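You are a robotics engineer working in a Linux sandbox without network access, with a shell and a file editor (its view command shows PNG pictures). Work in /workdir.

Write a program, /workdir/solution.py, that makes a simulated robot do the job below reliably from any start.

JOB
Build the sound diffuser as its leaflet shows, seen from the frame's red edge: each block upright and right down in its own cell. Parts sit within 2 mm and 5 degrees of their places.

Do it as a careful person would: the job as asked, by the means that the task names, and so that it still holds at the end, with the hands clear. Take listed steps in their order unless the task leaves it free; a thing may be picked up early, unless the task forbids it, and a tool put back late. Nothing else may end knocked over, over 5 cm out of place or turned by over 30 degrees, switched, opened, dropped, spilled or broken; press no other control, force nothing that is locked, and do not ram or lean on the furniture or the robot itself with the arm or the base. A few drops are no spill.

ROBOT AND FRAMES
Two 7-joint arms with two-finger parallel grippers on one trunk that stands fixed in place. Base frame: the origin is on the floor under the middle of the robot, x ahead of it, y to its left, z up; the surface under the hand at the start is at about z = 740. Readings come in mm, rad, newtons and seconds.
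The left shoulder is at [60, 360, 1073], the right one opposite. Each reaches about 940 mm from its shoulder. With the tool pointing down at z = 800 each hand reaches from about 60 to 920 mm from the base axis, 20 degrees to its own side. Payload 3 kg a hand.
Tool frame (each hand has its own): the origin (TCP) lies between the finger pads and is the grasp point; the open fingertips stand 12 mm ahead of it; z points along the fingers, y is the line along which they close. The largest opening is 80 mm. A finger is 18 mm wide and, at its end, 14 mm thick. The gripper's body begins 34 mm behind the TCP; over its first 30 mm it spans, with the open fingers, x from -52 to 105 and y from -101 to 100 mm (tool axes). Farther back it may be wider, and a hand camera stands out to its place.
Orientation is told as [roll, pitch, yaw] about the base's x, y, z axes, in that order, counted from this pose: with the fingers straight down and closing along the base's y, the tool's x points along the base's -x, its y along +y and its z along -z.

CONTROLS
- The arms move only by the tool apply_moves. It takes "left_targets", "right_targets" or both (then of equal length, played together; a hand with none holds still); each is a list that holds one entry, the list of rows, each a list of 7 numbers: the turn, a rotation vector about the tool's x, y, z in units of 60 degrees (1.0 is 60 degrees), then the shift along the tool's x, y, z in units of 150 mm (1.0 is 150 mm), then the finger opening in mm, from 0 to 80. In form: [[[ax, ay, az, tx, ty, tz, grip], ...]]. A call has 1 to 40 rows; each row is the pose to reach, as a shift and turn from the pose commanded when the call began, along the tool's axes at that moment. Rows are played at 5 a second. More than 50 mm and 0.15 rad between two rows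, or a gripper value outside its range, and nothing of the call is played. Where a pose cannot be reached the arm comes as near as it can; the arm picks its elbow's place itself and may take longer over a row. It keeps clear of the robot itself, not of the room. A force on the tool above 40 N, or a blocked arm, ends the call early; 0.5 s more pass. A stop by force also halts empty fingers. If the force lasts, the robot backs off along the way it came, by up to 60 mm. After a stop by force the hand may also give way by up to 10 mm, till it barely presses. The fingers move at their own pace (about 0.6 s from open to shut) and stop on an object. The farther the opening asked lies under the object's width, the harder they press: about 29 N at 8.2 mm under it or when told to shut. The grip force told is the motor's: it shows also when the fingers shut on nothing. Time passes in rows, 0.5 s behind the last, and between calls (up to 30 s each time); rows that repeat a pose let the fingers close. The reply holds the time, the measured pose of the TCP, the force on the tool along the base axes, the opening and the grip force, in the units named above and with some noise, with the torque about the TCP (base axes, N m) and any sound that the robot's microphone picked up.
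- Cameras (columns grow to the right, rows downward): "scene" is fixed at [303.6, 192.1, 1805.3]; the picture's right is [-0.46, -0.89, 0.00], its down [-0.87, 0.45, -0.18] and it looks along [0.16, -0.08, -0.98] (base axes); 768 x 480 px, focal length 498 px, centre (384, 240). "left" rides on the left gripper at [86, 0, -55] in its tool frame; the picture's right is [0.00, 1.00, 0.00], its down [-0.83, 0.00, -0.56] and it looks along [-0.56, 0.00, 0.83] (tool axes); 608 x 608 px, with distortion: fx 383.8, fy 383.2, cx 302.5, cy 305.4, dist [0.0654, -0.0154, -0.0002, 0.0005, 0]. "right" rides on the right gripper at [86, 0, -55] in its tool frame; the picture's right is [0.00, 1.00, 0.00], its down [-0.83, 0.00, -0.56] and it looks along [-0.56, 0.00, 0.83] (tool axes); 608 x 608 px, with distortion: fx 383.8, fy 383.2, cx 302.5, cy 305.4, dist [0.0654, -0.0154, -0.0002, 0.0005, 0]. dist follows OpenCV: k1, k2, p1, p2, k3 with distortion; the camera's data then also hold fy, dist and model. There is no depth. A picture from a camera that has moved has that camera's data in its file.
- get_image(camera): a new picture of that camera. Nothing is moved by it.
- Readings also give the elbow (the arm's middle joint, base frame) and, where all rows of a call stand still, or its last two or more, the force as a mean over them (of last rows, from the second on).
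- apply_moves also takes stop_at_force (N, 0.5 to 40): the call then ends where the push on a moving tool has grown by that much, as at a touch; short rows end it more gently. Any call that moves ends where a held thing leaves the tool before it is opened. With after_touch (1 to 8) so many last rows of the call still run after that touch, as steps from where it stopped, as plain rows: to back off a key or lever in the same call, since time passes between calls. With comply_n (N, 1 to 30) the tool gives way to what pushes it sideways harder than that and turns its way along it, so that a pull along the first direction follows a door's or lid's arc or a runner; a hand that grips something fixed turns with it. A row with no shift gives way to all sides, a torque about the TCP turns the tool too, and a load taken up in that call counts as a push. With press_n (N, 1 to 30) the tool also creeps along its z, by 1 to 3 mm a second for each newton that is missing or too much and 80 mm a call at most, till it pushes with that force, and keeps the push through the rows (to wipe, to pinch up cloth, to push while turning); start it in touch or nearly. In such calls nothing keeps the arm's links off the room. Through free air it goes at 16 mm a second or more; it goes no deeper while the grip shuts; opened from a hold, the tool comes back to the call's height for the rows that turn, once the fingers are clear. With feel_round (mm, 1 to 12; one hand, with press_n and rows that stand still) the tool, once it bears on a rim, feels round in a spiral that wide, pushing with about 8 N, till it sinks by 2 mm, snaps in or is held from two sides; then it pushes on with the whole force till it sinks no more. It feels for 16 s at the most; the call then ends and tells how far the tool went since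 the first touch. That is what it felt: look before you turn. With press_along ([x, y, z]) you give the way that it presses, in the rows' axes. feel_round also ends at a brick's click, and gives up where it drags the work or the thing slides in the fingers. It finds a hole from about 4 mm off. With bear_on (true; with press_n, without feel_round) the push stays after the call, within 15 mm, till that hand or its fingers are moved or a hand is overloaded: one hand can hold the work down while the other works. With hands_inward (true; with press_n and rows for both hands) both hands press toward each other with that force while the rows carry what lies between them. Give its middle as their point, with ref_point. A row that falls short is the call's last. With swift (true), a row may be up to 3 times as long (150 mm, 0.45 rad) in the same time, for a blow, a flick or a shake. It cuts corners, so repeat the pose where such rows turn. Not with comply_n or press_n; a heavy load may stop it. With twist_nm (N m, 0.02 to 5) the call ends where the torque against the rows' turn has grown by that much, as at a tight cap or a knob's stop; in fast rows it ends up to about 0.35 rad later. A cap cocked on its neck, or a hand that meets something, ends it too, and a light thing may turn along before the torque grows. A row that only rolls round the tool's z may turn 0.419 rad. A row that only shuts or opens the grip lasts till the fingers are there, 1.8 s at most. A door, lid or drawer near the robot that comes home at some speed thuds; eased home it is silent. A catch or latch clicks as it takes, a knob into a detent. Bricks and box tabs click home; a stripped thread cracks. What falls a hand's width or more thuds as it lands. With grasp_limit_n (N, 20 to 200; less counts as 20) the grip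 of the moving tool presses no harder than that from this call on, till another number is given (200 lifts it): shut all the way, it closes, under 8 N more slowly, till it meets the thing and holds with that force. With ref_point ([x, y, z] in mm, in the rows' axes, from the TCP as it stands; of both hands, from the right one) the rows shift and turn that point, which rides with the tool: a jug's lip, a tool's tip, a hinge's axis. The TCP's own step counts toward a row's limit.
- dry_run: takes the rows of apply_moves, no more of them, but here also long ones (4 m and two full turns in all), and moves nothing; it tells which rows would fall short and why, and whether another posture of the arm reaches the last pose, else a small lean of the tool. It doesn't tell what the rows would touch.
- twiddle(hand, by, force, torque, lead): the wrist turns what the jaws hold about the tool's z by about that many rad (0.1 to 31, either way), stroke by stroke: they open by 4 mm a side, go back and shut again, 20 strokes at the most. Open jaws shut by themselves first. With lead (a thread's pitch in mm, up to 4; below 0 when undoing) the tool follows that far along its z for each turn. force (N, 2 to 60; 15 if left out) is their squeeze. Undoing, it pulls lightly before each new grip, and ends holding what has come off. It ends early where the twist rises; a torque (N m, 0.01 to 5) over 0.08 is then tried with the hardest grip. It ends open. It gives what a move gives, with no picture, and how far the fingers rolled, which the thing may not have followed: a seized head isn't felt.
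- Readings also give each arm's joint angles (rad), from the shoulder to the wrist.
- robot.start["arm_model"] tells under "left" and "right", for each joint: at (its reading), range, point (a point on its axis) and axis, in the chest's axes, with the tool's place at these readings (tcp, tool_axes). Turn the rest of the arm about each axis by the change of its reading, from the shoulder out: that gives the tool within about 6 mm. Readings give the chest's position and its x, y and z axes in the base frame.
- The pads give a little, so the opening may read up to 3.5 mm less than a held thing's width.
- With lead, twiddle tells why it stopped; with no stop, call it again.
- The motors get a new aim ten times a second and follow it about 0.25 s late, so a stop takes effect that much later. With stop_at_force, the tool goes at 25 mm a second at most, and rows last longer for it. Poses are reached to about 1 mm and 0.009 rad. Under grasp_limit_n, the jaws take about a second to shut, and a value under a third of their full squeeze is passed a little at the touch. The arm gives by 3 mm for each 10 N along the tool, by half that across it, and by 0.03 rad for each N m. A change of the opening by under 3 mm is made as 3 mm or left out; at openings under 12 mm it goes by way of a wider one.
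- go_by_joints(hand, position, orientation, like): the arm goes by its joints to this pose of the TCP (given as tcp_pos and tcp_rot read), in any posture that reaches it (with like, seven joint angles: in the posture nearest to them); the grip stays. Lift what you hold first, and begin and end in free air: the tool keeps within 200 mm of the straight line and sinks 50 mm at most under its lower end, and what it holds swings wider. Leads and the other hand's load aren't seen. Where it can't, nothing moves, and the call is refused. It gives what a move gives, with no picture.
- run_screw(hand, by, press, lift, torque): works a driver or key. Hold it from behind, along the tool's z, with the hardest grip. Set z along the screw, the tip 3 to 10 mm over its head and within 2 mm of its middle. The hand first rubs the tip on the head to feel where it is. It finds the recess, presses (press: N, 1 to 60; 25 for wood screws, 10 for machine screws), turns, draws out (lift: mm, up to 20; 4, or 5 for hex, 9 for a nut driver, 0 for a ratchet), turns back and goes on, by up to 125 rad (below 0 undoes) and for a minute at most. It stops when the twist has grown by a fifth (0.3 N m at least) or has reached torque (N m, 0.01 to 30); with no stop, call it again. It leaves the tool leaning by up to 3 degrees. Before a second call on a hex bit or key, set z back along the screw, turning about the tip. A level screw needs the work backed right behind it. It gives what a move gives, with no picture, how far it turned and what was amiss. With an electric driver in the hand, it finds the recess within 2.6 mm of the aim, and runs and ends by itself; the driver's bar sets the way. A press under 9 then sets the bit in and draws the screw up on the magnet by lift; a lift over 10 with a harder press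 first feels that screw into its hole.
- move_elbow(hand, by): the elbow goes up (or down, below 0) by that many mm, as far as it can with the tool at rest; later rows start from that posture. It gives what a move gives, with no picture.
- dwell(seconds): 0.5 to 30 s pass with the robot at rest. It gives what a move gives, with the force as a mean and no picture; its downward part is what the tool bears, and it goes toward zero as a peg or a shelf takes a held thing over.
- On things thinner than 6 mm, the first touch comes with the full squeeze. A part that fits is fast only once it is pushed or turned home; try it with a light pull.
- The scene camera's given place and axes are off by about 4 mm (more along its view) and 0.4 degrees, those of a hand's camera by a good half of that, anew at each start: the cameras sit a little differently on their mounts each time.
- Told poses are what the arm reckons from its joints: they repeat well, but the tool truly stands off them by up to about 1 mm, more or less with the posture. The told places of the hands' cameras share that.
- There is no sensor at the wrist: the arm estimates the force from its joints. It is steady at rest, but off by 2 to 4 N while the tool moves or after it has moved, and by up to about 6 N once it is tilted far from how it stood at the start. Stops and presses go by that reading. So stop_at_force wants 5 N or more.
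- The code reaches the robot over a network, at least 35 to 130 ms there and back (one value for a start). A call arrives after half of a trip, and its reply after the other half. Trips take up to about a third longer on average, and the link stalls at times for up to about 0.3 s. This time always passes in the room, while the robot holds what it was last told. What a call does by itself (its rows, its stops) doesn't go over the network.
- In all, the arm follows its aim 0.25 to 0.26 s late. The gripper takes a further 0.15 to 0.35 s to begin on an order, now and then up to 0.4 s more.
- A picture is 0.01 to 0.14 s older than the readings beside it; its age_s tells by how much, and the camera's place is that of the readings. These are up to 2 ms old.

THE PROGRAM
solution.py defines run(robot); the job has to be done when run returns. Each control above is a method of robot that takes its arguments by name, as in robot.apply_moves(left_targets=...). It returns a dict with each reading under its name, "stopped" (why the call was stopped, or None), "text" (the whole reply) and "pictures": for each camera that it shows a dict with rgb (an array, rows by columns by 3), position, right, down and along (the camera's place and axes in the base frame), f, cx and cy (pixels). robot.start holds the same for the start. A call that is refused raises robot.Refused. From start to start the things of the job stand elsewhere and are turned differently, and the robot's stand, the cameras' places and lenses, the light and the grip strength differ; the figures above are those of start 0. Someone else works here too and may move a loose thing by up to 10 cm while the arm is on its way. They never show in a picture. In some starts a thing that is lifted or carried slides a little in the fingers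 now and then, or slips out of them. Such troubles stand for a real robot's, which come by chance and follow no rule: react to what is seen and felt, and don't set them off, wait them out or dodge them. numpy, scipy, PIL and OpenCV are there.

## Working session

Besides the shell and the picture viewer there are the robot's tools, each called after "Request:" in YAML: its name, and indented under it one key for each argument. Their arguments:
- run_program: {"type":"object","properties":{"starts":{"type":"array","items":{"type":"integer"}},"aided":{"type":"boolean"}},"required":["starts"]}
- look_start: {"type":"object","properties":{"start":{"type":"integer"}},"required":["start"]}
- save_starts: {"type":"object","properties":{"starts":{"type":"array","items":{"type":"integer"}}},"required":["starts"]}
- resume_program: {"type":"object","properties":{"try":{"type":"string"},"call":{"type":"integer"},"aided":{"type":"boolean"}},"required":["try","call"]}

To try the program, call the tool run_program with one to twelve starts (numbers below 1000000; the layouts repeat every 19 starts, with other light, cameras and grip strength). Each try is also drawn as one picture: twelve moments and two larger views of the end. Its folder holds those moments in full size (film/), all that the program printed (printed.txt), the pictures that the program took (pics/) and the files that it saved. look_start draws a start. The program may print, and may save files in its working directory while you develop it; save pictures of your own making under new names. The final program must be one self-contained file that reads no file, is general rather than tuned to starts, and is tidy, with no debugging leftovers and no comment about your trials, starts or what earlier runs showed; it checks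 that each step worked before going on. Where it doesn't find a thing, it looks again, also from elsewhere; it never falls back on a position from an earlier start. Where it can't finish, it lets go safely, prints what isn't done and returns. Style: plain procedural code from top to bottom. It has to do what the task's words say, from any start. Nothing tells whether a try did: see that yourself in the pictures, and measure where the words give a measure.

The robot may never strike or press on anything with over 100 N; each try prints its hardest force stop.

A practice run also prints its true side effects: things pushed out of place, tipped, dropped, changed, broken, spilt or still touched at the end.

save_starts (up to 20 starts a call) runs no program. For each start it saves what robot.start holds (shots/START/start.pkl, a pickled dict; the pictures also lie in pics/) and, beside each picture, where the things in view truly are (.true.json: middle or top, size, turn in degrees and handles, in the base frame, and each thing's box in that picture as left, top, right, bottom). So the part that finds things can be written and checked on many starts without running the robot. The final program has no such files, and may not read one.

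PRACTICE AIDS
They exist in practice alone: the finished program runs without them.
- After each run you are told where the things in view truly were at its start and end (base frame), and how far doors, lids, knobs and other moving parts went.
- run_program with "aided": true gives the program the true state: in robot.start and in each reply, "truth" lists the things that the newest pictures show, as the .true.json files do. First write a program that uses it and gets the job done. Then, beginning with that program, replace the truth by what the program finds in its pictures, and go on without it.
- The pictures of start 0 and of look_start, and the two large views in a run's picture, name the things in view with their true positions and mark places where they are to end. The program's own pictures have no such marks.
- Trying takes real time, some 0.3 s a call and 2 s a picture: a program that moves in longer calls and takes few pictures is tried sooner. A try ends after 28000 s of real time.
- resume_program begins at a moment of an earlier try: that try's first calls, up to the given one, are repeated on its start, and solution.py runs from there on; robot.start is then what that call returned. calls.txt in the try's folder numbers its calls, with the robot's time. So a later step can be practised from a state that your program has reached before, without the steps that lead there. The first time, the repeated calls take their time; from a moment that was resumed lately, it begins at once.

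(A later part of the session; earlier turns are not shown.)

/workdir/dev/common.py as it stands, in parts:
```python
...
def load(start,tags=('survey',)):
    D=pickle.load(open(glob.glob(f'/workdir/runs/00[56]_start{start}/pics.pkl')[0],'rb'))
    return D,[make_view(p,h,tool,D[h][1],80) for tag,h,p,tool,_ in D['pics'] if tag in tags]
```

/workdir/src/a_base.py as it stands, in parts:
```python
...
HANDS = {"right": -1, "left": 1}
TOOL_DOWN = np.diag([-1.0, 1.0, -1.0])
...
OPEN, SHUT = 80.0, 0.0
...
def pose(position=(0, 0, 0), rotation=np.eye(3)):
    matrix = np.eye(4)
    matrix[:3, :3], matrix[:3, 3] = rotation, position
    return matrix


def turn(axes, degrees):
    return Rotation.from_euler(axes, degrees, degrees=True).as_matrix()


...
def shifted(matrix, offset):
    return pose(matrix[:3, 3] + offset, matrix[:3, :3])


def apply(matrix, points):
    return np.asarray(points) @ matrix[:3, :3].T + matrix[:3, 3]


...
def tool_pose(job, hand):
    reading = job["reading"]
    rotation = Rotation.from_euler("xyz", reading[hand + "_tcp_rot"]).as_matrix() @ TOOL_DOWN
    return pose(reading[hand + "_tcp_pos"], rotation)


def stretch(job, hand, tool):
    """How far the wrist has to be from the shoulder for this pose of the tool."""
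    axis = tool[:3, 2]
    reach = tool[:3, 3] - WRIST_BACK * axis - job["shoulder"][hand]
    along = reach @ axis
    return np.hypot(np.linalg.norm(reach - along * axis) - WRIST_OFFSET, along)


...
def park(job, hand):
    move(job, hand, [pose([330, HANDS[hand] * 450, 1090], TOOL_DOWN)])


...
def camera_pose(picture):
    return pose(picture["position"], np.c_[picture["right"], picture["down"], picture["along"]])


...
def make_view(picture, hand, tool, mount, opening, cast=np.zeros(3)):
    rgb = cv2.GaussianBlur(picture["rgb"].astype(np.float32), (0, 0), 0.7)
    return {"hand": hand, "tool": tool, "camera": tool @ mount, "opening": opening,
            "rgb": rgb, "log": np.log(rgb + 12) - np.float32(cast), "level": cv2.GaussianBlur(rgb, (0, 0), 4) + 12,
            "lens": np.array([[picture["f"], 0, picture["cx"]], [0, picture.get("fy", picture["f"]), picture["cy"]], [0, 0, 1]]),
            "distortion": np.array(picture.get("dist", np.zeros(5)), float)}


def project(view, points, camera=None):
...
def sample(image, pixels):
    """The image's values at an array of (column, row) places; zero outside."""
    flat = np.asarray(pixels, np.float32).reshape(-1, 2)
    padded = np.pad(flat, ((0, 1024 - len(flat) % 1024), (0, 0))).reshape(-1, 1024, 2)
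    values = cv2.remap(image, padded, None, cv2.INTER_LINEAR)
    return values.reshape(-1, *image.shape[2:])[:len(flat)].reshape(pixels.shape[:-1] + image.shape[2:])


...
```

```bash
cd /workdir && cat src/d_leaflet.py dev/collect.py dev/common.py dev/t5.py
```

```text
# ---------------------------------------------------------------- the leaflet

def plan_in_outline(view, corners):
    """Reads the plan inside four corners, the first two at the ends of the red edge. Gives it, or None."""
    own = FRAME_HALF * [[-1, 1], [-1, -1], [1, -1], [1, 1]]
    flat = cv2.undistortPoints(corners.reshape(-1, 1, 2), view["lens"], view["distortion"]).reshape(-1, 2)
    homography = cv2.getPerspectiveTransform(np.float32(own), np.float32(flat))

    def colours(points):
        rays = np.c_[points[:, :2], np.ones(len(points))] @ homography.T
        return sample(view["log"], project(view, 100 * rays / rays[:, 2:], np.eye(4)))

    strip = colours(np.array([[RIM / 2 - FRAME_HALF[0], y] for y in range(-35, 36, 5)]))
    patch = plane_grid((-11, -11), (12, 12), 0.0, 5.5).reshape(-1, 3)
    shares = np.array([colour_shares(colours(cell_middle(cell) + patch)).mean(0) for cell in CELLS])
    ranked = np.sort(shares, 1)
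    if np.median(strip[:, 0] - strip[:, 1]) < 0.45 or (ranked[:, -1] - ranked[:, -2]).min() < 0.3:
        return None
    plan = {cell: list(HEIGHT)[k] for cell, k in zip(CELLS, shares.argmax(1))}
    rays = unit(np.c_[flat, np.ones(4)] @ view["camera"][:3, :3].T)
    return (plan, view["camera"][:3, 3], rays) if set(plan.values()) == set(HEIGHT) else None


def plan_in_view(view):
    """Finds the leaflet's plan as a dark quadrangle on paper. Gives its colours, the eye and the corners' rays."""
    light = cv2.GaussianBlur(view["log"][..., 2], (0, 0), 0.7)
    paper = cv2.morphologyEx(light, cv2.MORPH_CLOSE, np.ones((121, 121), np.uint8))
    for darker, opening in itertools.product((0.35, 0.5, 0.25), (1, 3, 5)):
        ink = cv2.morphologyEx(np.uint8(light < paper - darker), cv2.MORPH_OPEN, np.ones((opening, opening), np.uint8))
        for contour in cv2.findContours(ink, cv2.RETR_LIST, cv2.CHAIN_APPROX_SIMPLE)[0]:
            if cv2.contourArea(contour) < 2500:
                continue
            hull = cv2.convexHull(contour, clockwise=True)
            corners = cv2.approxPolyDP(hull, 0.02 * cv2.arcLength(hull, True), True).reshape(-1, 2).astype(np.float32)
            if len(corners) == 4 and cv2.contourArea(contour) > 0.9 * cv2.contourArea(hull):
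                for first in range(4):
                    reading = plan_in_outline(view, np.roll(corners, first, 0))
                    if reading:
                        return reading
    return None


def leaflet_box(first, second):
    """A wide slab behind the leaflet's face, from the plan's corners in two views."""
    corners = []
    for ray_a, ray_b in zip(first[2], second[2]):
        lengths = np.linalg.lstsq(np.c_[ray_a, -ray_b], second[1] - first[1], rcond=None)[0]
        corners.append(first[1] + lengths[0] * ray_a)
    across = unit((corners[0] + corners[3] - corners[1] - corners[2]) * [1, 1, 0])
    normal = unit(np.cross(corners[2] + corners[3] - corners[0] - corners[1], across))
    face = pose(np.mean(corners, 0), np.c_[np.cross(across, normal), across, normal])
    return face @ pose([100, 0, -40]), np.array([180.0, 450.0, 46.0])

def run(robot):
    import pickle
    job={"robot":robot,"reading":robot.start}
    chest=np.array(robot.start["chest position"])
    job["shoulder"]={h:chest+robot.start["arm_model"][h]["point"][0] for h in HANDS}
    job["aim"]={h:tool_pose(job,h) for h in HANDS}; job["grip"]={h:OPEN for h in HANDS}
    job["mount"]={h:np.linalg.inv(tool_pose(job,h))@camera_pose(robot.start["pictures"][h]) for h in HANDS}
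    out={'mount0':dict(job['mount']),'pics':[]}
    def look(h,tool,tag):
        ok=move(job,h,[tool]); r=robot.get_image(camera=h); p=r["pictures"][h]
        out['pics'].append((tag,h,p,tool_pose(job,h),r.get('truth')))
        if not ok: print('not reached',tag,h,tool[:3,3],job['reading']['text'][-300:])
        return make_view(p,h,tool_pose(job,h),job['mount'][h],80)
    park(job,'left')
    v=look('right',view_pose(job,'right',np.array([560,-110,770.]),380,12,0),'over')
    F=spot_frame(v)
    for h,s in HANDS.items():
        views=[look(h,view_pose(job,h,apply(F,[0,s*y,0]),d,p,s*-yaw),'cal') for y,d,p,yaw in ((20,250,20,0),(40,230,5,50),(20,250,8,-25),(30,240,-8,10))]
        F2,M,share=calibrate(views,F,job['mount'][h])
        print(h,F2[:3,3].round(2),Rotation.from_matrix(F2[:3,:3]).as_rotvec(degrees=True).round(2),M[:3,3].round(2),round(share,2))
        job['mount'][h]=M; out[h]=(F2,M)
        if h=='right': look(h,view_pose(job,h,apply(F,[150,-30,20]),270,-8,0),'leaf')
        for x,y,p in ((-80,90,15),(-150,220,23),(-20,290,12)):
            look(h,view_pose(job,h,apply(F,[x,s*y,-22]),400,p,0),'survey')
        park(job,h)
    pickle.dump(out,open('pics.pkl','wb'))
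import sys,pickle,time,glob,json
import numpy as np
np.set_printoptions(precision=2,suppress=True,linewidth=170)
src=''.join(open(f).read() for f in sorted(glob.glob('/workdir/src/*.py')))
exec(compile(src,'all','exec'))
def truth(start):
    T={}
    for t in json.load(open(f'/workdir/shots/{start%19}/pics/000_scene.true.json'))['things']:
        T[tuple(t['centre'])]=t
    return [(t['name'].split()[0],pose(t['centre'],turn('z',t['yaw'])),t['tilt']) for t in T.values()]
def load(start,tags=('survey',)):
    D=pickle.load(open(glob.glob(f'/workdir/runs/00[56]_start{start}/pics.pkl')[0],'rb'))
    return D,[make_view(p,h,tool,D[h][1],80) for tag,h,p,tool,_ in D['pics'] if tag in tags]
from common import *
def draw(v,blocks):
    im=np.clip(v['rgb'],0,255).astype(np.uint8)[:,:,::-1].copy()
    for b in blocks:
        o,_,_=box_edges(*box_of(b),v['camera'][:3,3],2)
        for u in project(v,apply(b['pose'],o)): cv2.circle(im,tuple(np.round(u).astype(int)),0,(0,255,255),-1)
    return im
def loadv(st):
    D,V=load(st,('cal',)); cast={h:colour_cast([v for v in V if v['hand']==h],D[h][0]) for h in HANDS}
    return D,[make_view(p,h,tool,D[h][1],80,cast[h]) for tag,h,p,tool,_ in D['pics'] if tag=='survey']
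if __name__=='__main__':
  for st in (0,1,9,13,7):
    D,V=loadv(st); F=D['right'][0]; T=truth(st)
    t=time.time(); low=F[:3,3]+[-300,-400,-30]; high=F[:3,3]+[130,400,140]
    hull=colour_hull(V,low,high,[]); print('==',st,time.time()-t)
    for c in HEIGHT:
        G=hull_guesses(hull,low,c,[turn('z',a) for a in np.arange(0,90,7.5)],[750+HEIGHT[c]/2,740+HEIGHT[c]/2],9)
        o=[]
        for s,g in G:
            b,sh=fit_box(V,g,half_size(c),[],[5,5,3,.01,.01,.2]); cs=colour_share(V,dict(pose=b,colour=c),[])
            e=min([(np.linalg.norm(p[:3,3]-b[:3,3]),(heading(b[:,0])-heading(p[:,0])+45)%90-45) for cc,p,_ in T if cc==c])
            o.append(f'[{s:.2f} {sh:.2f} {cs:.2f} e{e[0]:.1f} {e[1]:.0f}]')
        print(c,*o)
    print(time.time()-t)
    if st==9:
        pal=np.float32([[255,255,255],[0,140,255],[255,100,0],[160,0,160]])
        ims=[np.clip(colour_map(v)@pal,0,255).astype(np.uint8) for v in V]
        cv2.imwrite('tmp/a.png',cv2.resize(np.vstack([np.hstack(ims[j*3:j*3+3]) for j in range(2)]),None,fx=.6,fy=.6,interpolation=cv2.INTER_AREA))
```

```bash
cd /workdir && cat dev/t6.py dev/t7.py dev/t8.py && ls runs/006_start9 runs/006_start9/pics | head -60; cat shots/0/pics/000_scene.true.json | head -c 1500; nproc; free -g
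```

```text
from t5 import *
import common
DS={st:loadv(st) for st in (0,1,9,13,7)}
for bev in (0.5,1.,1.5,2.):
    common.BEVEL=bev; E=[];SH=[]
    for st,(D,V) in DS.items():
        T=truth(st); boxes=[(p,half_size(c)) for c,p,_ in T]
        for i,(c,p,tilt) in enumerate(T):
            if tilt: continue
            b,sh=fit_box(V,p,half_size(c),boxes[:i]+boxes[i+1:],[5,5,3,.01,.01,.2],(4,2.5,2)); E.append(np.r_[b[:3,3]-p[:3,3],p[1,3]-D['right'][0][1,3],st,HEIGHT[c]]); SH.append(sh)
    E=np.array(E); print(bev,E[:,:3].mean(0),E[:,:3].std(0),np.mean(SH))
    if bev==1:
        for st in DS: print(st,'L',E[(E[:,4]==st)&(E[:,3]>0)][:,:3].mean(0),'R',E[(E[:,4]==st)&(E[:,3]<0)][:,:3].mean(0))
        for h in HEIGHT.values(): print(h,E[E[:,5]==h][:,:3].mean(0))
D,V=DS[7]; T=truth(7)
B=[dict(colour=c,pose=fit_box(V,p,half_size(c),[],[5,5,3,.01,.01,.2])[0]) for c,p,_ in T]
cv2.imwrite('tmp/a.png',np.hstack([cv2.resize(draw(V[k],B)[80:500,130:480],None,fx=2,fy=2,interpolation=cv2.INTER_NEAREST) for k in (1,4)]))
from t5 import *
import common
D,V=loadv(0); P=pickle.load(open('runs/004_start0/pics.pkl','rb'))
W=[make_view(p,h,pose(*tp),D[h][1],w) for (h,p,tp),w in zip(P,[55,55,37.4,37.4,37,37,37,50,60,55,55,38,38,38,38,38,38,50,60])]
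for bev in (.5,1,1.5,2,2.5,3):
    common.BEVEL=bev; o=[]
    for k,c,p in ((0,'white',[386,-228,768]),(1,'white',[386,-228,768]),(3,'white',[386,-228,886]),(9,'brown',[611,-228,810]),(10,'brown',[611,-228,810]),(12,'brown',[611,-228,948])):
        b,sh=fit_box([W[k]],pose(p),half_size(c),[],[5,5,5,.01,.01,.1],(8,6,4,2.5,2,2)); o.append(f'{b[:3,3]-p} {sh:.2f}')
        if bev==1.5 and k in (1,12): globals()[f'im{k}']=draw(W[k],[dict(pose=b,colour=c)])
    print(bev,*o)
g=lambda m:(255*(m/255.)**.6).astype(np.uint8)
cv2.imwrite('tmp/a.png',np.hstack([cv2.resize(g(im1[320:560,190:420]),None,fx=4,fy=4,interpolation=cv2.INTER_CUBIC),cv2.resize(g(im12[220:560,190:420]),None,fx=960/340,fy=960/340,interpolation=cv2.INTER_CUBIC)]))
from t5 import *
for st in (0,1,9,13,7):
    D,V=load(st,('cal',)); cast={h:colour_cast([v for v in V if v['hand']==h],D[h][0]) for h in HANDS}
    R=[(tag,plan_in_view(make_view(p,h,tool,D[h][1],80,cast[h]))) for tag,h,p,tool,_ in D['pics']]
    print(st,[t for t,r in R if r],{''.join(r[0][c][:2] for c in CELLS) for t,r in R if r})
    G=[r for t,r in R if r]
    for g in G[1:]:
        b,h=leaflet_box(G[0],g); f=b@pose([-100,0,40]); print('   ',round(np.linalg.norm(g[1]-G[0][1])),f[:3,3]-D['right'][0][:3,3],f[:3,2])
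n=0
for i in range(19):
    d=pickle.load(open(f'shots/{i}/start.pkl','rb')); p=d['pictures']['right']
    r=plan_in_view(make_view(p,'right',camera_pose(p),np.eye(4),80,[0,0,.05])); print(i,''.join(r[0][c][:2] for c in CELLS) if r else None,end='; ')
# mat extents and clutter
D,V=loadv(7); F=D['right'][0]
g=plane_grid(F[:2,3]+[-320,-520],F[:2,3]+[220,520],750,1.)[::-1,::-1]
im=np.median([np.where(hidden(v,g,[])[...,None],np.nan,sample(v['rgb'],project(v,g))) for v in V[:1]],0)
im=np.nanmedian([np.where(hidden(v,g,[])[...,None],np.nan,sample(v['rgb'],project(v,g))) for v in V],0)
cv2.imwrite('tmp/a.png',np.nan_to_num(im)[:,:,::-1])
runs/006_start9:
calls.txt
film
film.png
pics
pics.pkl
printed.txt
solution.py

runs/006_start9/pics:
000_left.json
000_left.png
000_right.json
000_right.png
000_scene.json
000_scene.png
003_right.json
003_right.png
006_right.json
006_right.png
008_right.json
008_right.png
011_right.json
011_right.png
013_right.json
013_right.png
015_right.json
015_right.png
018_right.json
018_right.png
020_right.json
020_right.png
022_right.json
022_right.png
026_left.json
026_left.png
029_left.json
029_left.png
031_left.json
031_left.png
034_left.json
034_left.png
036_left.json
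036_left.png
038_left.json
038_left.png
040_left.json
040_left.png
{"time_s": 0.0, "things": [{"name": "white diffuser block", "centre": [392.0, 38.0, 768.0], "size": [38.0, 38.0, 36.0], "yaw": 67.0, "tilt": 0, "foot_top_z": [750.0, 786.0], "box": [421, 255, 442, 276]}, {"name": "white diffuser block", "centre": [366.0, -120.0, 768.0], "size": [38.0, 38.0, 36.0], "yaw": -175.0, "tilt": 0, "foot_top_z": [750.0, 786.0], "box": [489, 229, 517, 255]}, {"name": "white diffuser block", "centre": [301.0, 287.0, 759.0], "size": [38.0, 38.0, 36.0], "yaw": 81.0, "tilt": 90, "foot_top_z": [740.0, 778.0], "box": [332, 349, 356, 373]}, {"name": "white diffuser block", "centre": [386.0, -228.0, 768.0], "size": [38.0, 38.0, 36.0], "yaw": -90.0, "tilt": 0, "foot_top_z": [750.0, 786.0], "box": [528, 198, 556, 224]}, {"name": "orange diffuser block", "centre": [386.0, 168.0, 782.0], "size": [38.0, 38.0, 64.0], "yaw": -87.0, "tilt": 0, "foot_top_z": [750.0, 814.0], "box": [364, 282, 390, 309]}, {"name": "orange diffuser block", "centre": [386.0, -302.0, 782.0], "size": [38.0, 38.0, 64.0], "yaw": -93.0, "tilt": 0, "foot_top_z": [750.0, 814.0], "box": [557, 179, 591, 209]}, {"name": "orange diffuser block", "centre": [461.0, 242.0, 782.0], "size": [38.0, 38.0, 64.0], "yaw": -90.0, "tilt": 0, "foot_top_z": [750.0, 814.0], "box": [315, 266, 342, 293]}, {"name": "orange diffuser block", "centre": [462.0, -205.0, 782.0], "size": [38.0, 38.0, 64.0], "yaw": 127.0, "tilt": 0, "foot_top_z": [750.0, 814.0], "box": [501, 168, 531, 199]}, {"name": "orange diffuser block", 2
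               total        used        free      shared  buff/cache   available
Mem:               3           0           3           0           0           3
Swap:              0           0           0
```

Request:
look_start:
  start: 0

```text
time: 0.0
left_tcp_pos: [530.2, 454.7, 1018.9]
left_tcp_rot: [0.0, -0.002, 0.002]
left_ft_force: [0.0, 0.0, 0.0]
left_moment: [0.0, 0.0, 0.0]
left_grip_width: 80.1
left_grip_force: 0.0
left_joint angles: [-0.204, -0.14, 0.007, 2.374, 0.002, 0.906, -0.199]
left_elbow: [96.9, 367.0, 1396.9]
right_tcp_pos: [621.2, -151.0, 1009.5]
right_tcp_rot: [0.0, 0.0, 0.0]
right_ft_force: [0.0, 0.0, 0.0]
right_moment: [0.0, 0.0, 0.0]
right_grip_width: 80.1
right_grip_force: 0.1
right_joint angles: [0.29, 0.213, 0.07, 1.957, -0.017, 0.972, 0.368]
right_elbow: [199.1, -312.1, 1364.9]
chest position: [-0.1, 0.1, 1073.1]
chest axes: [[1.0, 0.0004, 0.0], [-0.0004, 1.0, 0.0], [0.0, 0.0, 1.0]]
pictures: runs/007_start0/pics/000_scene.png, runs/007_start0/pics/000_right.png, runs/007_start0/pics/000_left.png
```

View /workdir/runs/007_start0/pics/000_scene.png

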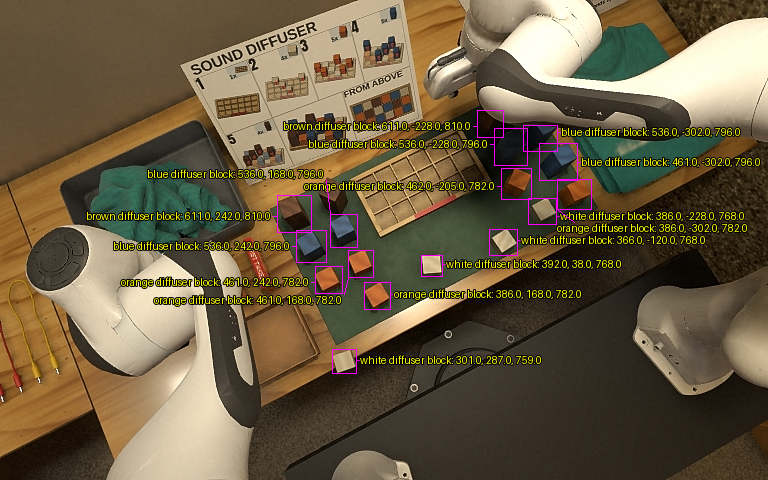

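View /workdir/runs/007_start0/pics/000_right.png

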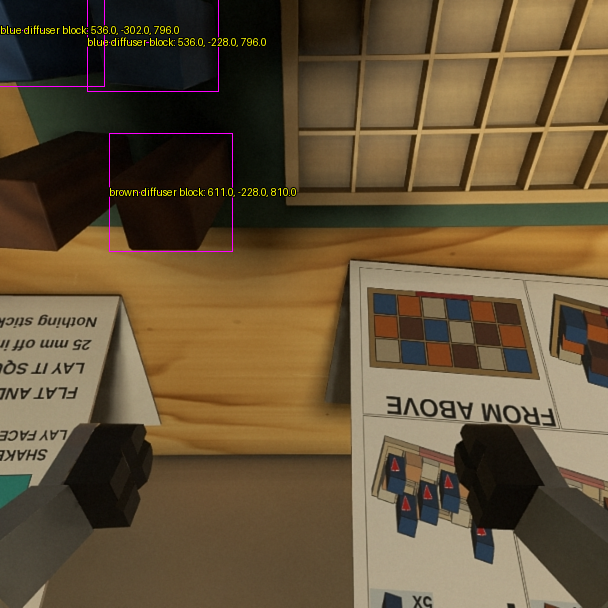

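```bash
cd /workdir && cat > dev/t9.py <<'E'
from common import *
for st in range(19):
    J=json.load(open(f'/workdir/shots/{st}/pics/000_scene.true.json'))['things']
    T={tuple(t['centre']):t for t in J}
    for n in ('left','right'):
        for t in json.load(open(f'/workdir/shots/{st}/pics/000_{n}.true.json'))['things']: T[tuple(t['centre'])]=t
    P=[(t['name'][:2],np.array(t['centre']),t['yaw'],t['tilt']) for t in T.values() if 'block' in t['name']]
    gaps=[]
    for i,a in enumerate(P):
        for b in P[:i]:
            d=np.linalg.norm((a[1]-b[1])[:2])
            if d<62: gaps.append(f"{a[0]}-{b[0]}:{d:.0f}")
    print(st,len(P),'x',min(p[1][0] for p in P),max(p[1][0] for p in P),'y',min(p[1][1] for p in P),max(p[1][1] for p in P),gaps,[(p[0],p[3]) for p in P if p[3]])
E
python3 dev/t9.py
```

```text
0 16 x 301.0 611.0 y -302.0 287.0 [] [('wh', 90)]
1 16 x 458.0 711.0 y -464.0 136.0 [] []
2 16 x 290.0 561.0 y -302.0 248.0 [] []
3 16 x 417.0 661.0 y -352.0 202.0 [] []
4 16 x 359.0 611.0 y -452.0 136.0 [] []
5 16 x 386.0 611.0 y -452.0 92.0 [] []
6 16 x 317.0 561.0 y -452.0 118.0 ['or-wh:59', 'bl-or:59'] []
7 16 x 355.0 611.0 y -412.0 154.0 [] []
8 16 x 409.0 661.0 y -402.0 176.0 [] []
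9 16 x 422.0 711.0 y -415.0 161.0 [] [('wh', 23)]
10 16 x 311.0 561.0 y -302.0 282.0 [] []
11 16 x 456.0 711.0 y -405.0 142.0 [] []
12 16 x 459.0 711.0 y -352.0 196.0 [] []
13 16 x 436.0 661.0 y -402.0 142.0 [] []
14 16 x 365.0 611.0 y -363.0 224.0 [] []
15 16 x 408.0 661.0 y -352.0 215.0 [] []
16 16 x 319.0 561.0 y -352.0 220.0 [] []
17 16 x 457.0 711.0 y -361.0 216.0 [] []
18 16 x 333.0 561.0 y -302.0 242.0 [] []
```

```bash
cd /workdir && python3 - <<'E'
import pickle,numpy as np
np.set_printoptions(precision=3,suppress=True)
d=pickle.load(open('shots/2/start.pkl','rb'))
for k,v in d['arm_model']['right'].items(): print(k,np.array(v).round(3).tolist())
E
cat > dev/dry.py <<'E'

def run(robot):
    job={"robot":robot,"reading":robot.start}
    chest=np.array(robot.start["chest position"])
    job["shoulder"]={h:chest+robot.start["arm_model"][h]["point"][0] for h in HANDS}
    job["aim"]={h:tool_pose(job,h) for h in HANDS}; job["grip"]={h:OPEN for h in HANDS}
    park(job,'left'); park(job,'right')
    def rows(goals):
        out=[]
        for g in goals:
            r=np.linalg.inv(job['aim']['right'])@g
            out.append([*map(float,Rotation.from_matrix(r[:3,:3]).as_rotvec()/(np.pi/3)),*map(float,r[:3,3]/150),80.])
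        return out
    f=open('dry.txt','w')
    for p,tilt,yaw in (((400,-300,780),0,0),((330,-300,780),0,0),((290,-300,780),0,0),((290,-300,900),0,0),((260,-360,780),0,0),((330,-300,780),0,90),((330,-300,780),0,-90),((330,-300,780),0,-120),((330,-300,780),0,170),((800,0,800),0,0),((760,0,800),0,0),((360,-100,780),60,0),((360,-100,780),-60,0),((360,-100,780),-30,0),((360,-100,780),30,0),((360,-100,780),60,90),((360,-100,780),60,-90),((360,-100,780),-60,90),((360,-100,780),-60,-90),((480,-100,780),-60,0),((480,-100,780),60,0)):
        g=pose(p,turn('yz',[tilt,yaw])@TOOL_DOWN)
        r=robot.dry_run(right_targets=[rows([shifted(g,[0,0,150]),g])])
        print(p,tilt,yaw,round(stretch(job,'right',g)),g[:3,2].round(2),{k:v for k,v in r.items() if k!='pictures'},file=f)
E
cat src/a_base.py dev/dry.py > solution.py
```

```text
at [0.542, 0.122, 0.085, 2.05, -0.013, 0.97, 0.633]
range [[-2.862, 2.862], [-1.728, 1.728], [-2.862, 2.862], [0.105, 3.037], [-2.862, 2.862], [-0.576, 3.124], [-3.648, 2.077]]
point [[60.0, -360.0, 0.0], [60.0, -360.0, 0.0], [93.0, -340.1, 313.6], [159.3, -292.1, 303.6], [453.0, -78.0, 154.7], [453.0, -78.0, 154.7], [524.0, -25.9, 47.7]]
axis [[0.0, 0.0, 1.0], [-0.516, 0.857, 0.0], [0.104, 0.063, 0.992], [-0.586, 0.81, 0.01], [0.665, 0.488, -0.565], [-0.592, 0.806, -0.001], [0.001, -0.0, -1.0]]Traceback (most recent call last):
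  File "<stdin>", line 4, in <module>
numpy._core._exceptions._UFuncOutputCastingError: Cannot cast ufunc 'multiply' output from dtype('float64') to dtype('bool') with casting rule 'same_kind'
```

Request:
run_program:
  starts: [2]

```text
start 2: the program ran to its end; ended at 6 s after 23 calls; force stops 0; side effects: none; picture: runs/008_start2/film.png
truly, at the start (base frame, mm): white diffuser block middle [325.0, 80.0, 768.0], turned 176.0 degrees; white diffuser block middle [346.0, -108.0, 768.0], turned -151.0 degrees; white diffuser block middle [290.0, 248.0, 768.0], turned 164.0 degrees; white diffuser block middle [347.0, -205.0, 768.0], turned 99.0 degrees; orange diffuser block middle [336.0, 168.0, 782.0], turned -87.0 degrees; orange diffuser block middle [336.0, -302.0, 782.0], turned -93.0 degrees; orange diffuser block middle [411.0, 242.0, 782.0], turned -90.0 degrees; orange diffuser block middle [411.0, -228.0, 782.0], turned -87.0 degrees; orange diffuser block middle [411.0, 168.0, 782.0], turned -94.0 degrees; blue diffuser block middle [411.0, -302.0, 796.0], turned -90.0 degrees; blue diffuser block middle [486.0, 242.0, 796.0], turned -87.0 degrees; blue diffuser block middle [486.0, -228.0, 796.0], turned -94.0 degrees; blue diffuser block middle [486.0, 168.0, 796.0], turned -90.0 degrees; blue diffuser block middle [486.0, -302.0, 796.0], turned -87.0 degrees; brown diffuser block middle [561.0, 242.0, 810.0], turned -94.0 degrees; brown diffuser block middle [561.0, -228.0, 810.0], turned -90.0 degrees
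truly, at the end (base frame, mm): white diffuser block middle [325.0, 80.0, 768.0], turned 176.0 degrees; white diffuser block middle [346.0, -108.0, 768.0], turned -151.0 degrees; white diffuser block middle [290.0, 248.0, 768.0], turned 164.0 degrees; white diffuser block middle [347.0, -205.0, 768.0], turned 99.0 degrees; orange diffuser block middle [336.0, 168.0, 782.0], turned -87.0 degrees; orange diffuser block middle [336.0, -302.0, 782.0], turned -93.0 degrees; orange diffuser block middle [411.0, 242.0, 782.0], turned -90.0 degrees; orange diffuser block middle [411.0, -228.0, 782.0], turned -87.0 degrees; orange diffuser block middle [411.0, 168.0, 782.0], turned -94.0 degrees; blue diffuser block middle [411.0, -302.0, 796.0], turned -90.0 degrees; blue diffuser block middle [486.0, 242.0, 796.0], turned -87.0 degrees; blue diffuser block middle [486.0, -228.0, 796.0], turned -94.0 degrees; blue diffuser block middle [486.0, 168.0, 796.0], turned -90.0 degrees; blue diffuser block middle [486.0, -302.0, 796.0], turned -87.0 degrees; brown diffuser block middle [561.0, 242.0, 810.0], turned -94.0 degrees; brown diffuser block middle [561.0, -228.0, 810.0], turned -90.0 degrees
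```

```bash
cd /workdir && cut -c1-420 runs/008_start2/dry.txt
```

```text
(400, -300, 780) 0 0 271 [ 0.  0. -1.] {'stopped': None, 'text': 'every row is in reach', 'every row is in reach': ''}
(330, -300, 780) 0 0 207 [ 0.  0. -1.] {'stopped': None, 'text': 'every row is in reach', 'every row is in reach': ''}
(290, -300, 780) 0 0 173 [ 0.  0. -1.] {'stopped': None, 'text': "right hand would fall short: row 1, 2 (row 1: the arm would meet the robot's body; short by 45.0 mm and 0.0 rad; another posture of the arm reaches the last pose)", 'right hand would fall short': "row 1, 2 (row 1: the arm would meet the robot's body; short by 45.0 mm and 0.0 rad; another posture of the arm reaches the last pose)"}
(290, -300, 900) 0 0 154 [ 0.  0. -1.] {'stopped': None, 'text': 'right hand would fall short: row 2 (row 2: joint 2, 4 at its end (1 is at the shoulder); short by 51.0 mm and 0.0 rad; another posture of the arm reaches the last pose)', 'right hand would fall short': 'row 2 (row 2: joint 2, 4 at its end (1 is at the shoulder); short by 51.0 mm and 0.0 rad; another posture of the arm reaches the last pose)'}
(260, -360, 780) 0 0 141 [ 0.  0. -1.] {'stopped': None, 'text': 'right hand would fall short: row 1, 2 (row 1: joint 2, 4 at its end (1 is at the shoulder); short by 61.0 mm and 0.0 rad; no clear posture reaches the last pose from here; it does with the tool turned by [0.0, 0.262, 0.0] rad about the base axes)', 'right hand would fall short': 'row 1, 2 (row 1: joint 2, 4 at its end (1 is at the shoulder); short by 6
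(330, -300, 780) 0 90 207 [ 0.  0. -1.] {'stopped': None, 'text': 'every row is in reach', 'every row is in reach': ''}
(330, -300, 780) 0 -90 207 [ 0.  0. -1.] {'stopped': None, 'text': 'every row is in reach', 'every row is in reach': ''}
(330, -300, 780) 0 -120 207 [ 0.  0. -1.] {'stopped': None, 'text': 'every row is in reach', 'every row is in reach': ''}
(330, -300, 780) 0 170 207 [ 0.  0. -1.] {'stopped': None, 'text': 'every row is in reach', 'every row is in reach': ''}
(800, 0, 800) 0 0 738 [ 0.  0. -1.] {'stopped': None, 'text': 'right hand would fall short: row 1, 2 (row 1: the arm is stretched; short by 23.0 mm and 0.0 rad; no clear posture reaches the last pose from here; it does with the tool turned by [0.367, -0.367, 0.0] rad about the base axes)', 'right hand would fall short': 'row 1, 2 (row 1: the arm is stretched; short by 23.0 mm and 0.0 rad; no clear posture reaches the
(760, 0, 800) 0 0 702 [ 0.  0. -1.] {'stopped': None, 'text': 'every row is in reach', 'every row is in reach': ''}
(360, -100, 780) 60 0 506 [-0.87  0.   -0.5 ] {'stopped': None, 'text': 'every row is in reach', 'every row is in reach': ''}
(360, -100, 780) -60 0 277 [ 0.87  0.   -0.5 ] {'stopped': None, 'text': 'right hand would fall short: row 1, 2 (row 1: joint 2, 4 at its end (1 is at the shoulder); short by 250.0 mm and 0.681 rad; another posture of the arm reaches the last pose)', 'right hand would fall short': 'row 1, 2 (row 1: joint 2, 4 at its end (1 is at the shoulder); short by 250.0 mm and 0.681 rad; another posture of the arm reaches the la
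(360, -100, 780) -30 0 277 [ 0.5   0.   -0.87] {'stopped': None, 'text': 'every row is in reach', 'every row is in reach': ''}
(360, -100, 780) 30 0 408 [-0.5   0.   -0.87] {'stopped': None, 'text': 'every row is in reach', 'every row is in reach': ''}
(360, -100, 780) 60 90 491 [-0.   -0.87 -0.5 ] {'stopped': None, 'text': 'every row is in reach', 'every row is in reach': ''}
(360, -100, 780) 60 -90 288 [-0.    0.87 -0.5 ] {'stopped': None, 'text': 'every row is in reach', 'every row is in reach': ''}
(360, -100, 780) -60 90 288 [ 0.    0.87 -0.5 ] {'stopped': None, 'text': 'every row is in reach', 'every row is in reach': ''}
(360, -100, 780) -60 -90 491 [ 0.   -0.87 -0.5 ] {'stopped': None, 'text': 'every row is in reach', 'every row is in reach': ''}
(480, -100, 780) -60 0 350 [ 0.87  0.   -0.5 ] {'stopped': None, 'text': 'every row is in reach', 'every row is in reach': ''}
(480, -100, 780) 60 0 614 [-0.87  0.   -0.5 ] {'stopped': None, 'text': 'every row is in reach', 'every row is in reach': ''}
```

```bash
cd /workdir && cat > dev/t10.py <<'E'
from common import *
d=pickle.load(open('shots/0/start.pkl','rb')); p=d['pictures']['right']
job={'reading':d}; tool=tool_pose(job,'right'); mount=np.linalg.inv(tool)@camera_pose(p)
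P=pickle.load(open('runs/004_start0/pics.pkl','rb'))
D,_=load(0)
h,p,tp=P[0]
v=make_view(p,h,pose(*tp),D[h][1],55)
ims=[]
for x in (9,-9):
    y,z=np.meshgrid(np.arange(-75,75,.2),np.arange(-50,20,.2))
    g=np.stack([np.full_like(y,x),y,z],-1)
    im=sample(v['rgb'],project(v,apply(v['tool'],g)))
    im=(255*(np.clip(im,0,255)/255)**.5).astype(np.uint8)[:,:,::-1].copy()
    for s in (-1,1):
        for yy in (0,14,21,27): cv2.line(im,(int((s*(27.5+yy)+75)*5),0),(int((s*(27.5+yy)+75)*5),350),(0,255,255),1)
    for zz in (-34,-22,-8,0,12): cv2.line(im,(0,(zz+50)*5),(750,(zz+50)*5),(0,255,0),1)
    ims.append(im)
cv2.imwrite('tmp/a.png',np.vstack(ims))
E
python3 dev/t10.py
```

```text
(no output)
```

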